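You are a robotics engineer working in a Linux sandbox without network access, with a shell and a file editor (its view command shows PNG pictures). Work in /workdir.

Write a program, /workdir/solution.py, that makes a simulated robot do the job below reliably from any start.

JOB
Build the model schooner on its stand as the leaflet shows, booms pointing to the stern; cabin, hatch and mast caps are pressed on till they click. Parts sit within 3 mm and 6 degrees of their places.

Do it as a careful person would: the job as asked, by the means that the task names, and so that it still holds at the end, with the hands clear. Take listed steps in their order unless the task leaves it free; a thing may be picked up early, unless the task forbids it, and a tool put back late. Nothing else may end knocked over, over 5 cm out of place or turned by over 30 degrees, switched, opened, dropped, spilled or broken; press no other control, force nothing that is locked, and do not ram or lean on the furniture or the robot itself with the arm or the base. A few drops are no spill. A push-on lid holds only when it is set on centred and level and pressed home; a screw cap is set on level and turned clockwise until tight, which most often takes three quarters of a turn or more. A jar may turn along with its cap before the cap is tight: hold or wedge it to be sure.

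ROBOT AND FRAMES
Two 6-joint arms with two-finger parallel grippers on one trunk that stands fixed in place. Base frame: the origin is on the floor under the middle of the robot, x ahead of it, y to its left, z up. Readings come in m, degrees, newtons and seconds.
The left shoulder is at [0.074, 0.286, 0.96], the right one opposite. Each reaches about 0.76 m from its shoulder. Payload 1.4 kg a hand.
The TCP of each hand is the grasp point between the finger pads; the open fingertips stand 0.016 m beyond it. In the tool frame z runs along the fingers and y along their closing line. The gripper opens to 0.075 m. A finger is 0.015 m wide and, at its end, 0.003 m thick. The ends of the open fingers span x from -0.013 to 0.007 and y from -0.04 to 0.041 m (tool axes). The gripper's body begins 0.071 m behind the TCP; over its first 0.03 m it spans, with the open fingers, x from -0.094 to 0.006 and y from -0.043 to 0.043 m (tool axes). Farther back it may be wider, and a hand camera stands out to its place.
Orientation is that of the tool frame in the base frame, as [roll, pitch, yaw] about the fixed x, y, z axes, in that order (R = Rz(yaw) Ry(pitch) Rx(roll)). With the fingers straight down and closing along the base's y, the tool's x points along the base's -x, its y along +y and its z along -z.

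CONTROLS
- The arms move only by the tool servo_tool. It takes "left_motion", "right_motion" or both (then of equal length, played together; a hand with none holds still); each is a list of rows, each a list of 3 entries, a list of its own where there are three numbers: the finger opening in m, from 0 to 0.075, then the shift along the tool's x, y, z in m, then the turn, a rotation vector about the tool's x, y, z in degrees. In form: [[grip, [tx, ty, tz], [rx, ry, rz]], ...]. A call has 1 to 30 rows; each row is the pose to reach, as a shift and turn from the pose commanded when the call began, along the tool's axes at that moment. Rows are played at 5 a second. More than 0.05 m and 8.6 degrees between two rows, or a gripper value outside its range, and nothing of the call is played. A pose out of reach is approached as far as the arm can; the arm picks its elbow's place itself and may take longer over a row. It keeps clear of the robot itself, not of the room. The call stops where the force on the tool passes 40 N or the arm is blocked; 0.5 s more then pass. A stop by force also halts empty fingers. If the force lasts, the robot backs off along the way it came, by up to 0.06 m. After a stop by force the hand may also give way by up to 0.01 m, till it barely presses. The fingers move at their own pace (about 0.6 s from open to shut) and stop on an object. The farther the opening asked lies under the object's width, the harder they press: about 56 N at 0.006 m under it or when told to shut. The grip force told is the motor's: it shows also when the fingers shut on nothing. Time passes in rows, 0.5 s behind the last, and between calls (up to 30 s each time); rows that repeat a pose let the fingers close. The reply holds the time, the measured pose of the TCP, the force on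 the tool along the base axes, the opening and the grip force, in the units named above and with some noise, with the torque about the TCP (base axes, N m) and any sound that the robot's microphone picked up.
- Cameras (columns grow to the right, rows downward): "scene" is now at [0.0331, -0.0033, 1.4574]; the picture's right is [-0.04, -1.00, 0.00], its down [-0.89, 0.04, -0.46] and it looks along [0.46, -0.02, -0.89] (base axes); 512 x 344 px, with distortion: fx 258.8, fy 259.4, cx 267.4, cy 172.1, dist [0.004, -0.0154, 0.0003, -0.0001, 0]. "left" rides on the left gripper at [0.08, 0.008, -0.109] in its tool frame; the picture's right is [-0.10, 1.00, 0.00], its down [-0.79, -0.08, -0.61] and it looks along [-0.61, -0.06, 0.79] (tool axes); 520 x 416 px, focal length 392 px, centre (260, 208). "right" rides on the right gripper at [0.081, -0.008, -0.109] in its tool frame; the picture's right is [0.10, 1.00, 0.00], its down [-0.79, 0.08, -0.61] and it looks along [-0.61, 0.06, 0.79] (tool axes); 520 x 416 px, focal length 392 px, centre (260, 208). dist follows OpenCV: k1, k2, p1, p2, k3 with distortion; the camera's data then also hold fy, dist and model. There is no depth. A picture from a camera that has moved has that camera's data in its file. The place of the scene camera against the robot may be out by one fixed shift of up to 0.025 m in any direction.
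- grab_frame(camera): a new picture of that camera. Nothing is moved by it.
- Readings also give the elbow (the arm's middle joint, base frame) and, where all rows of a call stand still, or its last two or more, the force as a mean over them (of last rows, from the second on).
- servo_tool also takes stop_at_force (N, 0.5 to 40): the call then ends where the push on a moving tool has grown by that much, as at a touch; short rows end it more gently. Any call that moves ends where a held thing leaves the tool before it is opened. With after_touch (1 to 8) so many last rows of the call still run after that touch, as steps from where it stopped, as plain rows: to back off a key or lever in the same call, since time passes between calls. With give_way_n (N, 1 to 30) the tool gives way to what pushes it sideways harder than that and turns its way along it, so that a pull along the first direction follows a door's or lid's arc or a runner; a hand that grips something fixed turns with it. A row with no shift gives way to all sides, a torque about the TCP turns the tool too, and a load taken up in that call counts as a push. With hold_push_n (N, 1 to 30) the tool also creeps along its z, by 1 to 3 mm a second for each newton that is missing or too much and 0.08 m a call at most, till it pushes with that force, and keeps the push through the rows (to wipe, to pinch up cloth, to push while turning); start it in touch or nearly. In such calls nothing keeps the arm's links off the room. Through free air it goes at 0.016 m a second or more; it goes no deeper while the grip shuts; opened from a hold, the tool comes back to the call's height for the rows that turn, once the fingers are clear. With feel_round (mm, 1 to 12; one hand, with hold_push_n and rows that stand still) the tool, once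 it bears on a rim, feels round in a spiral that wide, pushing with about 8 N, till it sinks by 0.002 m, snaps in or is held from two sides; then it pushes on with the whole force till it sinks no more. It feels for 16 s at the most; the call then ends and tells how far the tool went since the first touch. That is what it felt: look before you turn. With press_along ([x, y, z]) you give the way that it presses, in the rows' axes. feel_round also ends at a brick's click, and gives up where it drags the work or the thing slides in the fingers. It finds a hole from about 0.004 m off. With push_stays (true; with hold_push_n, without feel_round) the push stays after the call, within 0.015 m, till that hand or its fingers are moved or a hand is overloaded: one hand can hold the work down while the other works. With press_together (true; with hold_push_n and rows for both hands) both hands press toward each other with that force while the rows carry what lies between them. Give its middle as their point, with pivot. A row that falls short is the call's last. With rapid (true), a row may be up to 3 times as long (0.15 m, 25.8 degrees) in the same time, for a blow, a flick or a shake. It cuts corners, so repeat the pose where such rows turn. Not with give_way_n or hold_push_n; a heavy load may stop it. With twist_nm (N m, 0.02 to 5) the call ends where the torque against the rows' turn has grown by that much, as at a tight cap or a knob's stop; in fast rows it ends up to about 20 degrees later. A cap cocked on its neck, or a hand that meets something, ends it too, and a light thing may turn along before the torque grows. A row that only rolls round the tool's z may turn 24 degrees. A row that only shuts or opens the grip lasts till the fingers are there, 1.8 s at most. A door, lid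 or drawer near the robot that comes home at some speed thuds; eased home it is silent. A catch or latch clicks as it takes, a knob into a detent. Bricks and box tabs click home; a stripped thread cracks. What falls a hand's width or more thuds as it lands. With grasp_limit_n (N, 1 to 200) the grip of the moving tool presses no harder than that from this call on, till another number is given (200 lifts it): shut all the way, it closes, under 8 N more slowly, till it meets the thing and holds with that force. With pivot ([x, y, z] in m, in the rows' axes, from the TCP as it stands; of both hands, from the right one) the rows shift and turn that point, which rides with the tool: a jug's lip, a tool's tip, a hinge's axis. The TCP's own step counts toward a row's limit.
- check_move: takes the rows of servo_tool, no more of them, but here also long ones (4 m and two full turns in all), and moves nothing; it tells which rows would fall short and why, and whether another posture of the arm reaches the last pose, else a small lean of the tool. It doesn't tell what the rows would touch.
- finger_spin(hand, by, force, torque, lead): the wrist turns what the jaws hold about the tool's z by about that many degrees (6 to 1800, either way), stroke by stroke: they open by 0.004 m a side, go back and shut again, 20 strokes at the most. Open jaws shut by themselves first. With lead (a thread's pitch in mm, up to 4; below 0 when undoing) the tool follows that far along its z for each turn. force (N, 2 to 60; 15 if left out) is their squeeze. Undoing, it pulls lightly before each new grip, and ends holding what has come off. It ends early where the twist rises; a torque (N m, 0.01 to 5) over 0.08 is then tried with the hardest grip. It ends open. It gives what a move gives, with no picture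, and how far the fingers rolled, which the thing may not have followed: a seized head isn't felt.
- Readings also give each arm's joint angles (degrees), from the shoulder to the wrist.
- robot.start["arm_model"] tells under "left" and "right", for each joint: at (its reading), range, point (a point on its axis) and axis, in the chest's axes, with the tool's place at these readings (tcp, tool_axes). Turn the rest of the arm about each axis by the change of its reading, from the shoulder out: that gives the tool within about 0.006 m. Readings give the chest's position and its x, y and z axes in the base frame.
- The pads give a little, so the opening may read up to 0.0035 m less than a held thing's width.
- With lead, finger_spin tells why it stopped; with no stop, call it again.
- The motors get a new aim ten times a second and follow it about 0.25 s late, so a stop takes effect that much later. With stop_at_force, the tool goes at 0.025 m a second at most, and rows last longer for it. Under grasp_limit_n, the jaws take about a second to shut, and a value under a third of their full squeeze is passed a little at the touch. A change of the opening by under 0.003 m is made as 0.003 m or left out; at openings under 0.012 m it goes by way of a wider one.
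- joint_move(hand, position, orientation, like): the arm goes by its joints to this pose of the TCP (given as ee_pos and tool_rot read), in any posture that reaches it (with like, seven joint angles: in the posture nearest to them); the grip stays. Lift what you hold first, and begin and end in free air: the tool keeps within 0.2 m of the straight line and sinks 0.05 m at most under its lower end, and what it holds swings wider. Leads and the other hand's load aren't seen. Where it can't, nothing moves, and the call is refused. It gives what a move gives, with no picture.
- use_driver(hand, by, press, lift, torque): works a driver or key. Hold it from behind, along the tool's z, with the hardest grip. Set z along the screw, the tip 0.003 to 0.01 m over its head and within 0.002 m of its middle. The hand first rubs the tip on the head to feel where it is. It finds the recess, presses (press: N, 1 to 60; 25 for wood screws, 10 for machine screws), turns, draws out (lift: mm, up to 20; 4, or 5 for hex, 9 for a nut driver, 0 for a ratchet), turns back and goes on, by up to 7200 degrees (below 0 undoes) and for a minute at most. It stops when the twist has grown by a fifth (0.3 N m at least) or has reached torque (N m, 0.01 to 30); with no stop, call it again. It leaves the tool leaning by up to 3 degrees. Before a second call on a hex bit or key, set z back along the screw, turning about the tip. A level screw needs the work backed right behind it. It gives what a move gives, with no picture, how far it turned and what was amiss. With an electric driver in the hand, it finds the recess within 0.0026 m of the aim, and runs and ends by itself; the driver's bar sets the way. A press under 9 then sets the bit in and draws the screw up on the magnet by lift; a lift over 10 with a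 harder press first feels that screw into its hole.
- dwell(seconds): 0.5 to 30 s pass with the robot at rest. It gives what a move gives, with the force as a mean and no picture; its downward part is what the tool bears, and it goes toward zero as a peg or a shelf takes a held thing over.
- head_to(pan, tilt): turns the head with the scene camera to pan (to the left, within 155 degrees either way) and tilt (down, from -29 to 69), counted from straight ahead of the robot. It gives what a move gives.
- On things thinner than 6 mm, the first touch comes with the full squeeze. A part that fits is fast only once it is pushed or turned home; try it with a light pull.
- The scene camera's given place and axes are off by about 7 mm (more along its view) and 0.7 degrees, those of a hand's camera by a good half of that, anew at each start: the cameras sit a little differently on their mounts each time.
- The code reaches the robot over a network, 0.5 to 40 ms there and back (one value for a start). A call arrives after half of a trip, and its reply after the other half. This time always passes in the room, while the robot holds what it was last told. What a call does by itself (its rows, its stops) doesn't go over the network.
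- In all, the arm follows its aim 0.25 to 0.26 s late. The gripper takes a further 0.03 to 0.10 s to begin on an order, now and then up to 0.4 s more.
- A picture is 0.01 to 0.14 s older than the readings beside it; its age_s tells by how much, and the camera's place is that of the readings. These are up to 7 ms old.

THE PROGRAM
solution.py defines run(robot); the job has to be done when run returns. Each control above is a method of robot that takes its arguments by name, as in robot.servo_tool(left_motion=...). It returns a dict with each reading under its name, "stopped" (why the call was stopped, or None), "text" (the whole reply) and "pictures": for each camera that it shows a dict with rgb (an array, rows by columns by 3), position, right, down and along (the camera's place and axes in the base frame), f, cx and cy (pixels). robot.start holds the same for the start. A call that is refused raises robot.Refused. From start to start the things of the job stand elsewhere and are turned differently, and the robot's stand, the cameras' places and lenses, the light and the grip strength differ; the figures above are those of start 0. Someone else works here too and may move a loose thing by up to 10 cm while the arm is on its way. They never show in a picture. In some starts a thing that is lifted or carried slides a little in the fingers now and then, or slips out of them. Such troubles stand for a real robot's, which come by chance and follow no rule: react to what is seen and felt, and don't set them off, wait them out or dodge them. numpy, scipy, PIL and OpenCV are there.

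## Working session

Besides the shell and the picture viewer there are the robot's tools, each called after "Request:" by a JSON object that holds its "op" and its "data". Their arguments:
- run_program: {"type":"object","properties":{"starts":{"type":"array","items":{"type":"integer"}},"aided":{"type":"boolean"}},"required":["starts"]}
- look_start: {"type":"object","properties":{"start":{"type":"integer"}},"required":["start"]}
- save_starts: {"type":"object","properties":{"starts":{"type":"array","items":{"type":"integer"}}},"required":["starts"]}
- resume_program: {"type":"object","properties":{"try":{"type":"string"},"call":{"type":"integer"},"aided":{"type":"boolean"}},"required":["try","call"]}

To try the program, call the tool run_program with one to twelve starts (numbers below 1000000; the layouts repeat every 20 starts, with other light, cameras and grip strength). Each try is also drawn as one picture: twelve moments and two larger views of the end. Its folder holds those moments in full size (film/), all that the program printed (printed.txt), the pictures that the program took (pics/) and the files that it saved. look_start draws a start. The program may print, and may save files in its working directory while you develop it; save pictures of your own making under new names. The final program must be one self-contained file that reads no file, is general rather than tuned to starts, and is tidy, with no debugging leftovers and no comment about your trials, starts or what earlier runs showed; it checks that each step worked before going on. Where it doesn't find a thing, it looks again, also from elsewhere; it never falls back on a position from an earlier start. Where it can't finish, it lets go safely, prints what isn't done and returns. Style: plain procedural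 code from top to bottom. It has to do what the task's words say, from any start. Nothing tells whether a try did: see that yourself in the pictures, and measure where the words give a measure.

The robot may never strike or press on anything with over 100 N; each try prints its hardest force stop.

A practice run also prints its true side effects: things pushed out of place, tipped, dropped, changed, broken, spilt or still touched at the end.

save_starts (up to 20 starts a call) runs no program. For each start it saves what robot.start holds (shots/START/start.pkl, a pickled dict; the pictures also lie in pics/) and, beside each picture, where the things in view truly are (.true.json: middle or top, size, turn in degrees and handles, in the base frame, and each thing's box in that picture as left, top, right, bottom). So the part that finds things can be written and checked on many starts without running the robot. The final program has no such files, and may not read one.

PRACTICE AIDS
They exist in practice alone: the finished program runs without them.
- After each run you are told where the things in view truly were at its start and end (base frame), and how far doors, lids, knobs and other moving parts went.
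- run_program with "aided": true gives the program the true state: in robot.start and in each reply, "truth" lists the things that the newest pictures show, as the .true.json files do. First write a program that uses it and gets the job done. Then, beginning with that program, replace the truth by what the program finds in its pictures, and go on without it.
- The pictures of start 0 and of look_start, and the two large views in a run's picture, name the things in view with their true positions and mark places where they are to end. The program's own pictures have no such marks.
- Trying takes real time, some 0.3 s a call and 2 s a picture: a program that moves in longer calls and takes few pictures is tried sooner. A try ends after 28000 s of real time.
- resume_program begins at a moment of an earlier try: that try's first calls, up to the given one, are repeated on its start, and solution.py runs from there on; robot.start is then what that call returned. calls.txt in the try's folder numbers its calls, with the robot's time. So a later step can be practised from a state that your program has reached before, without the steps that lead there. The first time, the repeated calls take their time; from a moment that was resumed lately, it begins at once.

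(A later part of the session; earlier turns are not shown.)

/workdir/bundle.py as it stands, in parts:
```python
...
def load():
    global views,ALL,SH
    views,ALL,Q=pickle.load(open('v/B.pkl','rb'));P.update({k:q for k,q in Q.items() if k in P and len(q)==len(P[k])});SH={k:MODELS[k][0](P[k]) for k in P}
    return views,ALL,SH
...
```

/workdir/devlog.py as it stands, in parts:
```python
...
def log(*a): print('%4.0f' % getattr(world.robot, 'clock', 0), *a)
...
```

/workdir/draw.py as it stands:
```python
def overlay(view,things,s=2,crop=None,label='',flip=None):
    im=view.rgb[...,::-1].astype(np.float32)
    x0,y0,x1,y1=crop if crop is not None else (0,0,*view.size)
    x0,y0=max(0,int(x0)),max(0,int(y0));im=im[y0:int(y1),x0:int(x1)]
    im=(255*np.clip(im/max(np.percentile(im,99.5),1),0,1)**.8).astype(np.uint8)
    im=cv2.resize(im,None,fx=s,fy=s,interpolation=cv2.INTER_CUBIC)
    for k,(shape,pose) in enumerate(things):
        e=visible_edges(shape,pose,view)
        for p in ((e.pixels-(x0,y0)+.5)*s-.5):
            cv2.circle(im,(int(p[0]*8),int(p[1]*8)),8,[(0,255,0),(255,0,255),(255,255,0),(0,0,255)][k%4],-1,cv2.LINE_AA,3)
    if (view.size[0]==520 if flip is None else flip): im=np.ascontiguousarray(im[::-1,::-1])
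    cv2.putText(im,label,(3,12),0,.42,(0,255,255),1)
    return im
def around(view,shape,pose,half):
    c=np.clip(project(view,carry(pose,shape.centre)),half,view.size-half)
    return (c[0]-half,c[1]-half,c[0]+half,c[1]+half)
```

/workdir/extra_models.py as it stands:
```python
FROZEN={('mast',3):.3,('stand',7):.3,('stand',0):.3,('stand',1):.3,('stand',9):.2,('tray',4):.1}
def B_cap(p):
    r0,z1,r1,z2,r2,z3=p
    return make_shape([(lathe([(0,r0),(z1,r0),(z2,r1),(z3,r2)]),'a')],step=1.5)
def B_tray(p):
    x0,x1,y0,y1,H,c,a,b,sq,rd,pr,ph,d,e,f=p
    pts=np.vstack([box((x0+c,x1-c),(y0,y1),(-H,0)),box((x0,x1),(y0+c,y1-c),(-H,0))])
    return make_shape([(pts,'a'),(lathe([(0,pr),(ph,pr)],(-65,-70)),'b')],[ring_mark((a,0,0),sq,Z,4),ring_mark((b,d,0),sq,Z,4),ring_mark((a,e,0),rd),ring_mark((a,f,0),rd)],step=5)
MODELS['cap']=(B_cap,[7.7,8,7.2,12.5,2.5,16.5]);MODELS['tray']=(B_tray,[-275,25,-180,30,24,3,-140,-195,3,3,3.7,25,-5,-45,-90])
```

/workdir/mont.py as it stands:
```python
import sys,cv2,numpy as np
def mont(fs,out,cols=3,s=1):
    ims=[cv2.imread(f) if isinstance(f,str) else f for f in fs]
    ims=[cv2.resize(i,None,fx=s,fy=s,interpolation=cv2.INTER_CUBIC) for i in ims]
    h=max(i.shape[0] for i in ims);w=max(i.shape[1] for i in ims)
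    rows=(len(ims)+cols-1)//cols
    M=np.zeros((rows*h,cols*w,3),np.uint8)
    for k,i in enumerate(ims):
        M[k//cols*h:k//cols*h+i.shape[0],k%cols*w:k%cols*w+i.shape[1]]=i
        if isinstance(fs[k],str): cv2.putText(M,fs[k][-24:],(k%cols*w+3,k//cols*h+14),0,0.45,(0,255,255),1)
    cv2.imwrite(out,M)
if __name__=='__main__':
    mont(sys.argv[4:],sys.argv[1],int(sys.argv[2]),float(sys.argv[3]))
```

```bash
cd /workdir; awk '/THINGS/{f=1} f' runs/015_start152/printed.txt | head -150 | grep -v -E "run in|slipped|grip miss" | cut -c1-130 | head -90
```

```text
 374 THINGS missing [] off ('stand', array([ 9, -7,  0])) ('red pl', array([10, -7,  0])) ('blue p', array([ 9, -8,  0])) ('yellow
 374 site [459.8  13.6] -90 5.2
 374 bowsprit right legs 1 value 3.7 width 10.1 tilt 9 to [ 391.  -306.5  773.1]
 386   #58 hover bowspr 0.80/1.15/92 s2 n2 err [ 9 -8  0]
 388   #59 hover bowspr 0.76/1.11/103 s2 n1 err [ 9 -8  0]
 398   width 9.0 of 10.1 moved [-0.1 -0.2 -0.5]
 399   #60 lifted bowspr 0.78/1.09/76 s1 n2 err [ 9 -7  0]
 407   #61 over bowspr 0.73/1.07/76 s1 n6 err [ 8 -8  0]
 411   put [-0.2  0.6  0.1  0.   0.  -0.1]
 415   #62 put down bowspr 0.80/1.14/95 s0 n7 err [ 8 -8  0]
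 415 helm right legs 1 value 4.3 width 10.8 tilt 5 to [ 539.4 -145.9  748.4]
 421   #63 hover helm 0.26/0.50/76 s1 n4 err [10 -7  1]
 424   #64 hover helm 0.39/0.65/76 s0 n4 err [ 9 -7  1]
 427   width 17.9 of 10.8 moved [-0.7  0.7 -1.5]
Trouble: the fingers missed the helm
 430 TROUBLE
 438   #65 confirm helm 0.43/0.67/88 s0 n5 err [10 -8  1]
 438 helm right legs 1 value 4.5 width 10.8 tilt 16 to [ 558.  -152.2  748.4]
 443   #66 hover helm 0.35/0.58/71 s11 n6 err [10 -8  0]
 445   #67 hover helm 0.29/0.51/70 s1 n6 err [10 -8  0]
 454   width 10.9 of 10.8 moved [ 3.7  2.  -0. ]
 456   #68 lifted helm 0.39/0.53/51 s3 n5 err [10 -8 -1]
 460   #69 over helm 0.42/0.56/51 s1 n4 err [ 9 -9  0]
 464   put [ 0.5 -1.8 -0.2 -0.3  0.1 -0.1]
 468   #70 put down helm BAD 0.36/0.60/71 s1 n4 err [ 9 -9  0]
 468 stand left legs 1 value 3.1 width 5.5 tilt 22 to [459.8  13.6 740. ]
 481   #71 hover stand 0.54/0.85/154 s4 n8 err [ 7 -8  0]
 484   #72 hover stand 0.50/0.79/159 s2 n8 err [ 8 -8  0]
 488   width 5.4 of 5.5 moved [-0.2 -0.4 -1. ]
 491   #73 lifted stand 0.50/0.80/138 s2 n8 err [ 8 -9  0]
 495   #74 over stand 0.57/0.85/136 s0 n7 err [  8 -12  -2]
 500   put [-1.2  1.1  1.5  0.3  0.3  0.2]
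 504   #75 put down stand 0.64/0.92/161 s11 n10 err [  8 -10  -1]
 504 keel left legs 1 value 3.7 width 25.9 tilt 23 to [458.8  14.2 767.7]
 509   #76 hover keel 0.43/0.77/66 s4 n7 err [ 9 -8 -1]
 512   #77 hover keel 0.39/0.74/68 s1 n6 err [ 9 -8 -1]
 519   width 24.6 of 25.9 moved [ 0.5 -0.2  0.7]
 520   #78 lifted keel 0.47/0.79/61 s0 n8 bad large  mast err [ 8 -8  0]
 524   #79 over keel 0.44/0.75/61 s0 stand 0.60/0.90/57 s3 n9 err [ 8 -8 -1]
 530   #80 right keel 0.51/0.66/114 s2 stand 0.74/1.00/229 s3 n7 err [ 9 -8 -1]
 530   seen [-3.8 -1.6 14.4 -3.8 -1.8 14.3]
 535   #81 right keel 0.54/0.73/115 s1 stand 0.74/0.99/229 s1 n7 err [ 8 -8  0]
 535   #82 left keel 0.47/0.79/61 s0 stand 0.67/0.94/62 s5 n10 bad small  err [ 8 -8  0]
 535   seen [4.  1.7 5.5 4.  2.1 5.5]
 540   #83 right keel 0.56/0.72/114 s1 stand 0.74/1.00/229 s1 n7 err [ 9 -8  0]
 540   #84 left keel 0.43/0.75/61 s0 stand 0.81/1.08/65 s3 n10 err [ 9 -8  0]
 540   seen [0.3 0.9 5.1 0.3 0.6 5. ]
 544   peck 0 0 [ 1.8 -0.9 -7.   1.8 -0.8 -7.4]
 544   #85 right keel 0.61/0.82/115 s1 stand 0.75/1.00/209 s1 n7 err [ 9 -7  0]
 544   #86 left keel 0.42/0.74/60 s12 stand 0.88/1.15/68 s1 n10 err [ 9 -7  0]
 544   seen [ 2.4 -0.7 -7.8  2.4 -0.5 -7.2]
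 551   peck 1 0 [-0.2  0.  -1.9 -0.2 -0.1 -2. ]
 553   peck 1 2.5 [-0.2 -0.2 -2.3 -0.2 -0.3 -2.4]
 553   #87 right keel 0.54/0.73/111 s5 stand 0.76/1.02/217 s1 n7 err [ 9 -6  0]
 553   #88 left keel 0.42/0.76/60 s1 stand 0.85/1.12/65 s2 n10 err [ 9 -6  0]
 553   seen [-0.   0.  -1.8 -0.  -0.3 -1.8]
 568   peck 2 0 [ 0.8 -0.4 -1.5  0.8 -0.3 -1.6]
 569   peck 2 2.5 [ 1.2 -0.9 -1.8  1.2 -0.6 -1.8]
 569   #89 right keel 0.55/0.75/114 s3 stand 0.75/1.02/218 s1 n7 err [ 8 -7  0]
 569   #90 left keel 0.44/0.75/61 s1 stand 0.81/1.09/65 s2 n10 bad small  err [ 8 -7  0]
 569   seen [ 0.7 -0.4 -1.7  0.7 -0.3 -1.6]
 576   #91 right keel 0.55/0.72/113 s2 stand 0.75/1.02/230 s1 n7 err [ 9 -7 -1]
 576   #92 left keel 0.43/0.74/61 s1 stand 0.84/1.10/62 s2 n9 err [ 9 -7 -1]
 576   seen [-0.3 -0.2  6.7 -0.3 -0.2  7. ]
 580   peck 3 0 [ 0.8 -1.9 -1.6  0.8 -1.1 -1.6]
 582   peck 3 2.5 [ 0.7 -1.9 -2.5  0.7 -1.2 -2.4]
 582   #93 right keel 0.52/0.71/114 s7 stand 0.74/1.00/218 s1 n7 err [ 9 -7  0]
 582   #94 left keel 0.42/0.74/61 s1 stand 0.89/1.17/64 s1 n9 err [ 9 -7  0]
 582   seen [ 0.7 -1.7 -1.9  0.7 -1.3 -2. ]
 589   peck 4 0 [ 0.4 -0.3 -1.3  0.4 -0.7 -1.7]
 591   peck 4 2.5 [ 0.2 -0.3 -1.8  0.2 -0.7 -2. ]
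 591   #95 right keel 0.54/0.73/115 s1 stand 0.74/0.99/218 s1 n7 err [ 8 -7  0]
 591   #96 left keel 0.46/0.78/60 s8 stand 0.86/1.14/64 s1 n10 err [ 8 -7  0]
 591   seen [ 0.6  0.2 -2.4  0.6 -0.2 -1.9]
 598   peck 5 0 [ 1.6  0.3 -1.9  1.6 -0.1 -2.2]
 600   peck 5 2.5 [ 1.6  0.1 -2.3  1.6 -0.2 -2.6]
 600   #97 right keel 0.52/0.72/114 s5 stand 0.74/1.00/218 s1 n7 err [ 8 -6  0]
 600   #98 left keel 0.47/0.78/60 s1 stand 0.85/1.13/63 s1 n10 err [ 8 -6  0]
 600   seen [ 1.2  0.4 -2.2  1.2 -0.  -2.2]
 605   #99 right keel 0.58/0.72/113 s2 stand 0.75/1.00/230 s1 n7 err [ 9 -7  0]
 605   #100 left keel 0.46/0.79/60 s1 stand 0.87/1.14/60 s2 n10 err [ 9 -7  0]
 605   seen [-0.1 -0.3  5.8 -0.1 -0.2  6.1]
 608   peck 6 0 [ 1.1  1.3 -2.3  1.1  1.  -2.6]
 610   peck 6 2.5 [ 1.1  1.1 -2.6  1.1  0.8 -2.9]
 610   #101 right keel 0.57/0.76/115 s0 stand 0.74/1.00/218 s1 n7 err [ 9 -7  0]
 610   #102 left keel 0.46/0.79/59 s13 stand 0.90/1.18/62 s1 n10 err [ 9 -7  0]
 610   seen [ 1.1  1.5 -2.1  1.1  1.2 -1.8]
 620   peck 7 0 [ 0.  -2.  -1.8  0.1 -1.4 -1.9]
 622   peck 7 2.5 [-0.2 -2.  -2.1 -0.2 -1.4 -2.2]
 622   #103 right keel 0.52/0.71/114 s2 stand 0.75/1.00/218 s1 n7 err [ 9 -7  0]
```

```bash
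cd /workdir; cat > pk.py <<'E'
"""pk.py RUNGLOB : per part, the seen offsets when it had entered, and the number of pecks"""
import sys,glob,re,collections,numpy as np
np.set_printoptions(precision=1,suppress=True,linewidth=220)
D=collections.defaultdict(list)
for f in sorted(sum((glob.glob('runs/%s*/printed.txt'%a) for a in sys.argv[1:]),[])):
    name=None;peck=None
    for l in open(f):
        m=re.match(r'\s*\d+ (.*) (left|right) legs',l)
        if m: name=m[1];hand=m[2][0]
        m=re.match(r'\s*\d+\s+peck (\d+)',l)
        if m: peck=int(m[1])
        m=re.match(r'\s*\d+\s+seen \[(.*)\]',l)
        if m and peck is not None:
            v=np.array(m[1].split(),float)
            if v[2::3].max()<-4.5: D[name].append('%s%s:%d(%s)'%(f.split('start')[1].split('/')[0],hand,peck,','.join('%.1f'%x for x in v[[0,1,4][:2+(len(v)>3)]])))
            elif peck==13: D[name].append('%s%s:FAIL'%(f.split('start')[1].split('/')[0],hand))
            peck=None
for k,v in D.items(): print(k,*v)
E
python pk.py 015
```

```text
keel 140r:0(0.8,0.1,0.1) 141r:0(0.2,0.2,-0.2) 142l:0(2.4,-0.2,-0.2) 143l:0(1.8,-0.1,-0.2) 147r:0(0.5,-0.1,-0.2) 148l:0(0.8,-0.2,-0.2) 148l:1(0.5,-0.4,0.0) 149l:FAIL 149l:2(-1.8,-1.9,-2.3) 149l:8(1.3,-0.8,-0.7) 152l:0(2.4,-0.7,-0.5) 152l:10(3.1,-0.8,-0.8) 152l:13(3.4,-1.0,-0.2) 152l:8(2.5,-0.7,-0.5) 152l:10(1.3,-1.1,-0.8) 154l:1(-0.1,-0.6,-0.4) 156l:2(3.2,0.1,-0.1) 156l:8(1.5,-0.9,-0.8) 157l:0(1.4,-1.0,-1.1) 159l:0(0.1,-1.2,-1.4)
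red plank 140l:0(-1.1,-0.6,-0.7) 141r:0(0.2,0.5,0.4) 141r:0(0.7,0.3,0.3) 142l:0(0.3,0.4,0.1) 143l:2(1.6,-0.5,-0.4) 147l:0(0.5,-0.0,-0.2) 148l:0(0.6,-0.3,-0.3) 149l:2(-6.2,-1.4,-1.6) 149l:10(-7.6,-1.9,-1.5) 149l:FAIL 149l:1(1.0,-1.1,-0.8) 152l:1(-0.5,-0.9,-0.7) 152r:0(0.4,-0.5,-0.5) 154l:1(0.7,-0.9,-0.8) 156l:0(0.0,0.2,-0.2) 157l:0(-0.7,0.0,-0.5) 159l:0(0.2,0.4,0.3)
white plank 140r:0(0.2,-0.7,-0.9) 142l:0(0.2,-0.4,-0.4) 143l:0(0.8,-0.2,-0.5) 147l:0(0.2,0.0,0.0) 148l:0(0.3,-0.3,-0.4) 149l:1(2.8,-0.6,-0.4) 149l:3(1.7,0.3,1.3) 152l:0(-0.0,-1.0,-0.7) 154l:0(0.7,-0.1,-0.2) 156l:0(0.1,-0.6,-0.9) 159l:0(-0.9,-0.2,-0.4)
yellow plank 140l:1(0.3,-1.1,-1.0) 142l:0(-0.3,0.2,-0.3) 143l:0(-0.1,0.2,0.3) 147l:0(-0.3,0.4,0.7) 148l:0(1.0,-0.2,0.2) 149l:8(2.8,-0.6,0.3) 149l:10(2.9,-0.3,-0.3) 149l:13(2.4,-0.1,0.7) 152l:1(0.4,-0.8,-0.9) 154l:0(0.3,0.3,-0.1) 156l:0(-0.4,-0.8,-1.1) 159l:0(0.5,-0.4,-0.4)
blue plank 140l:4(0.1,-2.3,-2.2) 140r:0(-0.2,-1.0,-1.2) 142l:0(0.6,0.6,0.6) 143l:FAIL 143l:0(0.1,-1.2,-1.3) 147l:1(0.7,-0.8,-0.8) 148l:0(0.7,0.0,-0.1) 152l:0(0.7,0.2,-0.0) 154l:0(0.8,-0.3,-0.5) 156l:0(-0.1,-0.4,-0.6) 159l:0(0.5,-0.4,-0.2)
deck 140l:2(-2.2,-2.2,-2.2) 140l:4(-0.5,-2.1,-1.7) 142l:0(0.1,0.0,0.3) 143l:0(0.1,-0.6,-0.7) 147l:0(0.0,-0.5,-0.7) 148l:0(-0.2,-0.6,-0.7) 152l:0(0.7,-0.1,-0.1) 154l:0(-0.2,-0.3,-0.5) 156l:0(-0.1,-0.6,-0.8) 159l:0(0.7,-0.5,-0.4)
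jib 140r:FAIL
cabin 142r:0(0.3,-0.5) 143l:0(0.8,-0.1) 147l:0(0.8,-0.0) 148l:0(0.2,-0.1) 152r:0(0.0,3.2) 152r:1(0.9,3.1) 152r:3(0.7,1.2) 154r:3(-0.2,0.2) 156l:0(-0.5,0.5) 159r:0(-1.1,-0.5)
hatch 142r:0(-0.6,-1.6) 142l:0(1.9,1.6) 142l:1(-0.3,0.4) 142l:0(0.7,0.5) 143r:0(-0.2,-1.4) 148l:1(-0.5,-0.4) 152r:0(0.8,0.7) 154r:0(-0.2,4.0) 154r:3(0.2,-1.1) 156r:0(-0.6,0.2) 156l:0(0.8,-0.8) 159r:0(-0.8,-1.0)
helm 143l:0(5.6,-2.0) 143l:2(0.6,-1.2) 143l:1(0.7,-1.2) 147l:0(-0.5,0.9) 147l:0(1.4,-0.2) 154l:6(10.0,-0.7) 154l:FAIL 154l:1(-0.3,-0.9) 154l:FAIL 156l:0(-0.3,-0.9) 156l:2(0.2,-1.0) 159r:0(0.3,-0.4)
bowsprit 147r:3(0.9,1.2) 159r:0(1.2,0.4)
cask 156r:0(0.2,0.6) 159l:3(-0.2,1.5) 159r:0(-1.1,-0.2)
mast 159r:0(0.0,-0.2) 159r:0(0.1,-0.0)
```

```bash
cd /workdir; grep -h "^END" runs/015_*/printed.txt; for f in runs/015_*/printed.txt; do grep -B1 -E "(plank|keel|deck) doesn't sit" $f | grep seat | sed "s/^/${f:14:3} /" | cut -c1-130; done; sed -n '/ 4[0-9][0-9] keel.*legs/,/FITTED keel/p' runs/015_start148/printed.txt | grep -E "legs|adjust|down|check|seat|Trouble|width" | cut -c1-130 | head -40
```

```text
END clock 1189.2 pics 220 calls 589 real 2827 cpu 294 fitted 6
END clock 1022.8 pics 140 calls 448 real 1986 cpu 241 fitted 2
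END clock 1901.4 pics 299 calls 907 real 4470 cpu 361 fitted 6
END clock 1900.4 pics 322 calls 1031 real 4797 cpu 317 fitted 6
END clock 1900.4 pics 280 calls 888 real 3854 cpu 366 fitted 8
END clock 1903.0 pics 325 calls 909 real 3805 cpu 345 fitted 6
END clock 1901.7 pics 386 calls 994 real 4307 cpu 355 fitted 3
END clock 1903.4 pics 336 calls 1017 real 4300 cpu 349 fitted 6
END clock 1900.4 pics 358 calls 1012 real 5503 cpu 399 fitted 6
END clock 1901.5 pics 294 calls 940 real 4284 cpu 357 fitted 8
END clock 753.9 pics 93 calls 323 real 1449 cpu 159 fitted 2
END clock 1900.3 pics 330 calls 984 real 4386 cpu 351 fitted 12
140  738   seat blue plank [-2.9 -0.3  0.3 -0.5  1.1  0.2] true [ 6.4 -2.3  1. ] yaw 0 tilt 0
141  541   seat keel [ 0.3 -1.5 -2.1 -1.6 -1.7  0. ] true [ 7.2 -2.1  0.4] yaw 0 tilt 0
141  636   seat red plank [ 0.1 -1.8  2.1 -0.5 -1.3  0.2] true [ 5.6 -2.8  0.7] yaw 0 tilt 0
141  680   seat red plank [-3.5 -0.6  1.6  0.8  0.   1.7] true [ 5.9 -2.7  0.9] yaw 1 tilt 0
142  439   seat keel [ 0.5 -0.7  0.1  0.  -4.1 -0.5] true [10.1 11.6  0.4] yaw 0 tilt 0
143  594   seat white plank [ 0.4 -1.8 -2.2 -0.1 -0.2  0.1] true [ 0.7  0.3 -0.1] yaw 0 tilt 0
148  465   seat keel [-0.1 -0.  -2.9  5.6 -0.7  0.1] true [-4.9  3.   1.3] yaw 1 tilt 0
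148  511   seat keel [-1.4 -0.5  2.6 -0.3 -3.4 -1.6] true [-5.5  3.5  0.9] yaw 0 tilt 0
148  547   seat keel [ 2.5  1.8 -0.9  0.8 -0.9  1.2] true [-6.   5.2  0.7] yaw 1 tilt 0
152  948   seat red plank [ 0.1 -2.8 -0.1  0.5  0.1  0. ] true [ 8.9 -7.7  0.2] yaw 0 tilt 0
152  982   seat red plank [-4.1  0.5  2.   0.6  0.7  0.9] true [ 7.5 -5.3  0.4] yaw -1 tilt 0
152 1191   seat white plank [-0.2 -2.7 -1.4 -0.3  0.2  0.2] true [ 7.8 -7.2  0.3] yaw 0 tilt 0
159  527   seat keel [-0.1 -0.5 -1.9 -3.7  1.3 -0.1] true [4.9 3.3 0.5] yaw -1 tilt 0
159  824   seat white plank [ 0.1  0.7 -2.2 -0.  -0.5 -0. ] true [5.8 5.8 0.7] yaw 0 tilt 0
 412 keel left legs 1 value 7.3 width 25.1 tilt 26 to [468.2 111.5 767.1]
 424   width 22.1 of 25.1 moved [ 0.6 -0.2 -0. ]
 455   down 0 [-0.6  0.  48.2 -0.6 -0.  48.5]
 457   down 0 [-0.4 -0.8 22.1 -0.4 -0.8 22.4]
 461   down 0 [ 0.2 -0.7 -0.5  0.2 -0.6 -0.3]
 465   #67 check keel 0.45/0.79/39 s2 stand 0.63/0.90/131 s0 n7 err [-5  3  0]
 465   #68 check keel 0.59/0.92/52 s3 stand 0.70/0.91/81 s11 n4 err [-5  4  3]
 465   seat keel [-0.1 -0.  -2.9  5.6 -0.7  0.1] true [-4.9  3.   1.3] yaw 1 tilt 0
Trouble: the keel doesn't sit as it should
 480 adjust keel left [2.9 5.7]
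 495   width 24.7 of 25.9 moved [ 0.3 -0.2 -0.4]
 497   down 0 [0.9 0.7 3.9 0.9 0.9 3.9]
 499   down 1 [0.5 0.7 2.3 0.5 1.  2.6]
 500   down 2 [ 0.  -0.   1.4  0.   0.2  1.7]
 504   #72 check keel 0.44/0.73/45 s2 stand 0.59/0.86/149 s11 n12 err [-5  4  1]
 511   #73 check keel 0.47/0.80/120 s1 stand 0.65/0.90/263 s1 n6 err [-4  4 -1]
 511   seat keel [-1.4 -0.5  2.6 -0.3 -3.4 -1.6] true [-5.5  3.5  0.9] yaw 0 tilt 0
Trouble: the keel doesn't sit as it should
 511 adjust keel right [3.  3.8]
 529   width 24.7 of 25.9 moved [0.1 1.  0.7]
 531   down 0 [0.9 0.4 0.9 0.9 0.5 0.8]
 532   down 1 [ 0.7  0.  -0.2  0.7  0.1  0. ]
 537   #76 check keel 0.43/0.77/35 s0 stand 0.75/1.01/135 s7 n7 err [-5  5  0]
 547   #77 check keel 0.49/0.68/110 s3 stand 0.61/0.83/236 s1 n7 err [-8  4  2]
 547   seat keel [ 2.5  1.8 -0.9  0.8 -0.9  1.2] true [-6.   5.2  0.7] yaw 1 tilt 0
Trouble: the keel doesn't sit as it should
 547 keel left legs 1 value 3.3 width 25.9 tilt 24 to [467.7 111.  767.3]
 560   width 24.7 of 25.9 moved [ 1.2 -0.3 -0.1]
 595   down 0 [ 0.3 -0.4 41.2  0.3 -0.  41. ]
 597   down 0 [-0.  -0.  14.9 -0.  -0.1 14.9]
 600   down 0 [-0.1  0.4  0.  -0.1  0.2 -0. ]
 604   #89 check keel 0.56/0.82/64 s1 stand 0.65/0.84/87 s10 n5 err [-5  4  1]
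 604   #90 check keel 0.34/0.66/49 s1 stand 0.62/0.88/147 s2 n12 err [-5  3  1]
 604   seat keel [-0.2  1.1 -0.1  0.3  0.3  0.8] true [-5.3  4.4  0.7] yaw 1 tilt 0
```

```bash
cd /workdir; export OMP_NUM_THREADS=1 OPENBLAS_NUM_THREADS=1; python shv.py 1.8 2 015_start152 85 86; cat dev.py
```

```text
import pickle,glob,sys,time
import numpy as np
np.set_printoptions(precision=3, suppress=True, linewidth=200)
def load(g,files=None):
    src=''.join(open(f).read() for f in sorted(glob.glob('/workdir/src/*.py')) if files is None or f.split('/')[-1][0] in files)
    open('/tmp/_all.py','w').write(src)
    exec(compile(src,'/tmp/_all.py','exec'),g)
    exec(open('/workdir/draw.py').read(),g)
```

View /workdir/v/a.png

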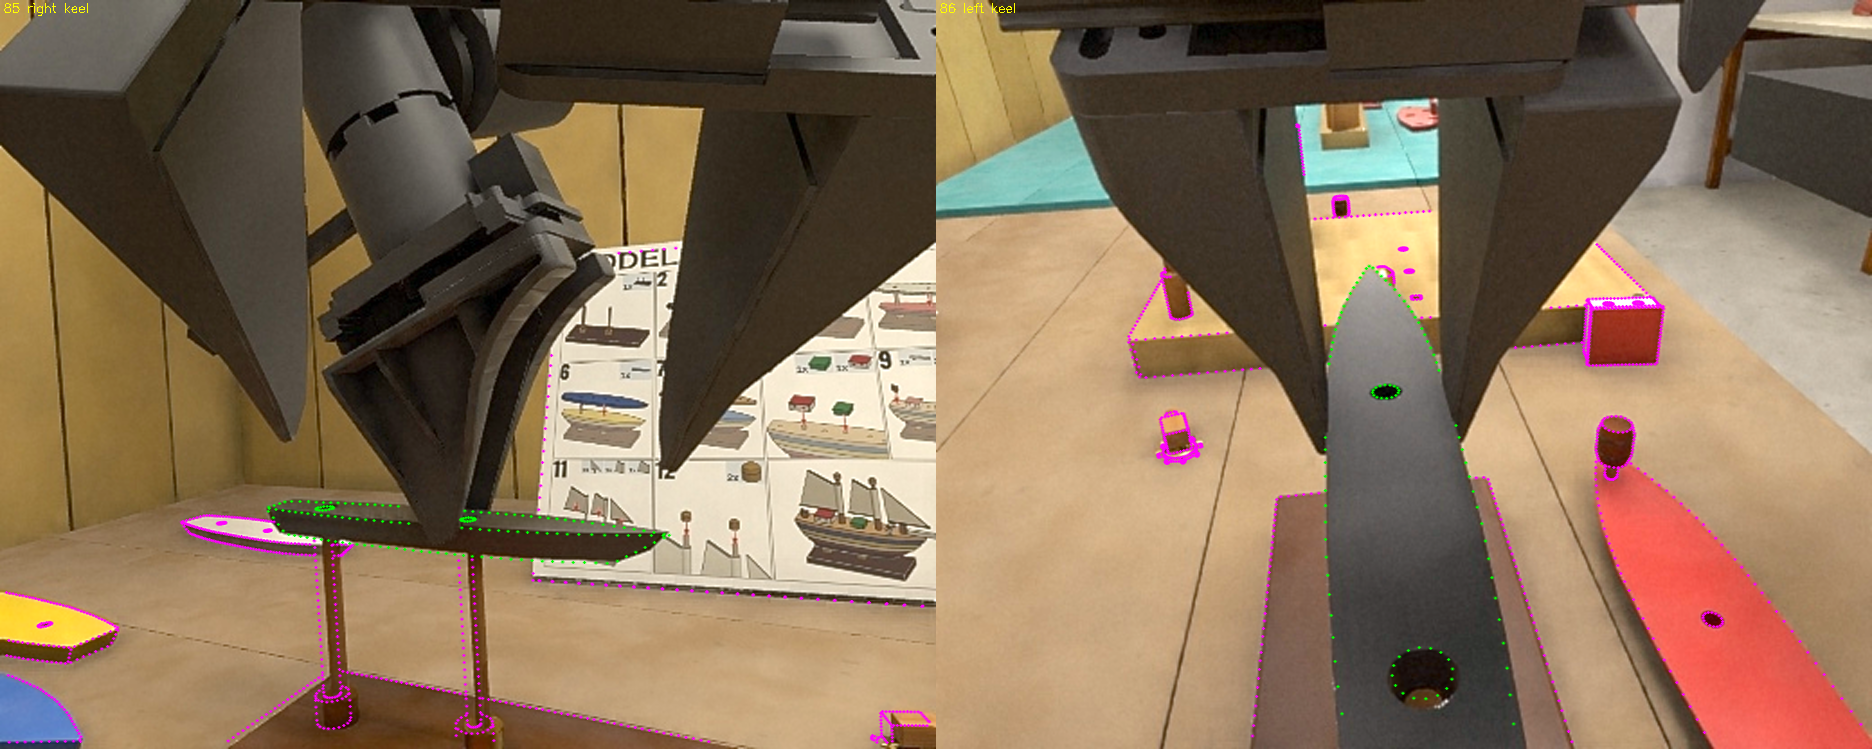

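```bash
cd /workdir; python - <<'E'
import pickle,glob
for f in sorted(glob.glob('runs/015_*/log.pkl'))[:12]:
    L=pickle.load(open(f,'rb'));p=L[0]['reply']['pictures']
    print(f[14:17],[{k:v for k,v in p[h].items() if k in('f','cx','cy','dist','fy')} for h in('left','right')])
T={}
for e in L:
    for t in e['reply'].get('truth') or []: T.setdefault(t['name'],t)
print({k:v for k,v in T['model stand'].items()})
for k,t in T.items(): print(k,t.get('size'),end='; ')
E
wc -l fitg.py bundle.py
```

```text
140 [{'f': 392.5, 'cx': 260.0, 'cy': 208.0}, {'f': 392.5, 'cx': 260.0, 'cy': 208.0}]
141 [{'f': 392.5, 'cx': 260.0, 'cy': 208.0}, {'f': 392.5, 'cx': 260.0, 'cy': 208.0}]
142 [{'f': 392.5, 'cx': 260.0, 'cy': 208.0}, {'f': 392.5, 'cx': 260.0, 'cy': 208.0}]
143 [{'f': 392.5, 'cx': 260.0, 'cy': 208.0}, {'f': 392.5, 'cx': 260.0, 'cy': 208.0}]
147 [{'f': 392.5, 'cx': 260.0, 'cy': 208.0}, {'f': 392.5, 'cx': 260.0, 'cy': 208.0}]
148 [{'f': 392.5, 'cx': 260.0, 'cy': 208.0}, {'f': 392.5, 'cx': 260.0, 'cy': 208.0}]
149 [{'f': 392.5, 'cx': 260.0, 'cy': 208.0}, {'f': 392.5, 'cx': 260.0, 'cy': 208.0}]
152 [{'f': 392.5, 'cx': 260.0, 'cy': 208.0}, {'f': 392.5, 'cx': 260.0, 'cy': 208.0}]
154 [{'f': 392.5, 'cx': 260.0, 'cy': 208.0}, {'f': 392.5, 'cx': 260.0, 'cy': 208.0}]
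156 [{'f': 392.5, 'cx': 260.0, 'cy': 208.0}, {'f': 392.5, 'cx': 260.0, 'cy': 208.0}]
157 [{'f': 392.5, 'cx': 260.0, 'cy': 208.0}, {'f': 392.5, 'cx': 260.0, 'cy': 208.0}]
159 [{'f': 392.5, 'cx': 260.0, 'cy': 208.0}, {'f': 392.5, 'cx': 260.0, 'cy': 208.0}]
{'name': 'model stand', 'centre': [0.502, -0.057, 0.794], 'size': [0.2, 0.085, 0.108], 'yaw': -38.0, 'tilt': 0, 'foot_top_z': [0.74, 0.848]}
model stand [0.2, 0.085, 0.108]; black keel [0.178, 0.026, 0.012]; red hull plank [0.208, 0.043, 0.012]; white hull plank [0.232, 0.052, 0.012]; yellow hull plank [0.25, 0.056, 0.012]; blue hull plank [0.263, 0.058, 0.012]; model deck [0.268, 0.059, 0.01]; model helm [0.014, 0.02, 0.031]; model cask [0.014, 0.014, 0.026]; model bowsprit [0.068, 0.01, 0.019]; jib sail [0.089, 0.011, 0.121]; model mast [0.013, 0.013, 0.149]; large gaff sail [0.097, 0.014, 0.107]; small gaff sail [0.067, 0.014, 0.098];    47 fitg.py
  131 bundle.py
  178 total
```

```bash
cd /workdir; sed -n 1,131p bundle.py | cut -c1-220 | head -70
```

```text
from replay import *
from scipy.spatial import cKDTree
import os
def slab(points,half): return np.array([(x,y,z) for x,z in points for y in(-half,half)],float)
def B_stand(p):
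    L,W,H,cr,ch,r1,r2,top,x0,sp,c=p
    return make_shape([(box((x0-L/2,x0+L/2),(-W/2,W/2),(0,H)),'a')]+[(lathe([(H,cr),(ch,cr)],(x,0)),'b') for x in(sp,0)]+[(lathe([(ch,r),(top-c,r),(top,r-c*.6)],(x,0)),'c') for x,r in((sp,r1),(0,r2))],step=3)
def B_cask(p):
    H,r0,r1,z1,pr,pl,c,cr=p
    return make_shape([(lathe([(0,r0),(z1,r1),(H-z1,r1),(H,r0)]),'a'),(lathe([(-pl,pr-cr),(c-pl,pr),(0,pr)]),'b')],step=1.5)
def peg(pr,pl,c,cr): return square([(-pl,pr-cr),(c-pl,pr),(0,pr)])
def B_bowsprit(p):
    x0,x1,w0,w1,h0,h1,z1,xm,pr,pl,c,cr=p
    return make_shape([(np.vstack([box((x0,xm),(-w0/2,w0/2),(0,h0)),box((x1,),(-w1/2,w1/2),(z1,h1))]),'a'),(peg(pr,pl,c,cr),'b')],step=1.5)
def B_house(p):
    L,W,H,l,w,h,hr=p
    return make_shape([(box((-l/2,l/2),(-w/2,w/2),(0,h)),'a'),(box((-L/2,L/2),(-W/2,W/2),(h,H)),'b')],[ring_mark((0,0,0),hr,-Z)])
def B_mast(p):
    cr,ch,r,top,c,c2=p
    return make_shape([(lathe([(0,cr),(ch,cr)]),'a'),(lathe([(ch,r),(top-c,r),(top,r-c2)]),'a')])
def B_gaff(p):
    R,H,bx,bz,br,gz,px,pz,gr,t,cx,tx,hr,bz1=p
    return make_shape([(lathe([(0,R),(H,R)]),'a'),(slab([(-5,bz),(cx,bz1),(tx,pz+(tx-px)*(gz-pz)/(-6-px)),(-5,gz)],t),'a'),(rod((-6,0,bz),(bx,0,bz1),br),'b'),(rod((-6,0,gz),(px,0,pz),gr),'b')],[ring_mark((0,0,H),hr)])
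def B_jib(p):
    w,l,H,x0,x1,bz,br,px,pz,t,c0,c1,bz1=p
    return make_shape([(box((-l,l),(-w,w),(0,H)),'b'),(slab([(c0,bz),(c1,bz1),(px,pz)],t),'a'),(rod((x0,0,bz),(x1,0,bz1),br),'b')])
def B_plank(name):
    return lambda p:plank_shape(p[:3],p[3:6],*PLANKS[name][2:4],[(x,y,r-.45,c) if c==16 and r>3.1 else (x,y,r,c) for x,y,r,c in PLANKS[name][4]])
MODELS={'stand':(B_stand,[200,85,14,7,26,3.6,2.7,108,-6,-72,1.5]),'cask':(B_cask,[17,5.6,6.8,5,2.5,9,1,.7]),'bowsprit':(B_bowsprit,[-11,57,10,6,10,10,0,-8,2.5,9,1,.7]),
'cabin':(B_house,[38,34,18,36,32,15,3.8]),'hatch':(B_house,[28,32,13,26,30,10,3]),'mast':(B_mast,[6.5,26,3.8,128,2,1.2]),
'large':(B_gaff,[7,77,-88,4.4,1.5,72,-67,105,1.9,1.2,-87,-65,4.2,4.4]),'small':(B_gaff,[7,77,-58,4.4,1.5,73,-43,96,1.9,1.2,-57,-42,4.2,4.4]),'jib':(B_jib,[5.5,5.5,25,-26,61,26.5,1.3,-26,113,1.1,-25,60,26])}
for n in PLANKS: MODELS[n]=(B_plank(n),[*PLANKS[n][0],*PLANKS[n][1]])
exec(open('extra_models.py').read())
P={k:np.array(m[1],float) for k,m in MODELS.items()};P0={k:v.copy() for k,v in P.items()}
KEY={'model stand':'stand','model cask':'cask','model bowsprit':'bowsprit','model cabin':'cabin','cargo hatch':'hatch','model mast':'mast','large gaff sail':'large','small gaff sail':'small','jib sail':'jib','model helm'
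def instances(A):
    out=[]
    for s in A:
        for t in A[s][1]:
            k=KEY.get(t['name'])
            if k not in MODELS:continue
            sh=SH[k];Rz=turn(Z*t['yaw']*DEG);Rs=[Rz]
            if k=='cask' and t['tilt']>30: Rs=[turn(Z*a*DEG)@turn(Y*96*DEG) for a in range(0,360,15)]
            if k=='bowsprit': Rs=[Rz@turn(Y*9*DEG)] if t['tilt']<20 else [Rz@turn(X*a*DEG) for a in(90,-90)]
            if k=='helm': Rs=[turn(Z*a*90*DEG)@Rz@turn(Y*90*DEG) for a in range(4)]
            if k in('cabin','hatch') and t['tilt']>30: Rs=[turn(Z*a*90*DEG)@Rz@turn(ax*t['tilt']*DEG) for a in range(4) for ax in(X,Y)]
            c=sh.centre+(Z*-.0105 if k=='mast' else Z*-.0045 if k=='jib' else 0)
            poses=[frame(t['centre']-R@c,R) for R in Rs]
            if k in PLANKS or k=='stand': poses[0][2,3]=TABLE
            if k in('mast','jib'): poses[0][2,3]=TABLE+.024
            level=k in PLANKS or k in('stand','mast','jib')
            out.append(Record(s=s,k=k,poses=poses,pose=poses[0],guess=poses[0],t=t,ok=len(poses)==1,doubt=spread((.8,.8,.05),(.1,.1,1)) if level else spread(.8,(1.5,1.5,2))))
    return out
def block_for(v,ALL,I): v.blockers=v.own+[(SH[J.k],J.pose) for J in ALL if J.s==v.s and J is not I and J.ok and J.k!='tray']
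def gauss(views,ALL,reach,free,width):
    kinds=[k for k in free];off={};n=0
    for v in views: v.o=n;n+=6
    for I in ALL: I.o=n;n+=6
    for k in kinds: off[k]=n;n+=len(P[k])
    H=np.zeros((n,n));g=np.zeros(n);D={}
    for v in views: H[v.o:v.o+6,v.o:v.o+6]=pr=np.linalg.inv(spread(3,.8));g[v.o:v.o+6]=pr@step_between(v.pose,v.guess)
    for I in ALL: H[I.o:I.o+6,I.o:I.o+6]=pr=np.linalg.inv(I.doubt);g[I.o:I.o+6]=pr@step_between(I.pose,I.guess)
    for k in kinds:
        sh=SH[k];D[k]=[]
        for i in range(len(P[k])):
            q=P[k].copy();q[i]+=.03;s2=MODELS[k][0](q)
            key=lambda s:np.hstack([s.points/MM,3*(s.first+s.second)])
            j=cKDTree(key(s2)).query(key(sh))[1];d=s2.points[j]-sh.points;d-=(d*sh.tangents).sum(1)[:,None]*sh.tangents
            d[np.linalg.norm(d,axis=1)>.08*MM]=0;D[k].append(d/.03)
            w=1/(FROZEN.get((k,i),2.))**2;H[off[k]+i,off[k]+i]=w;g[off[k]+i]=w*(P0[k][i]-P[k][i])
```

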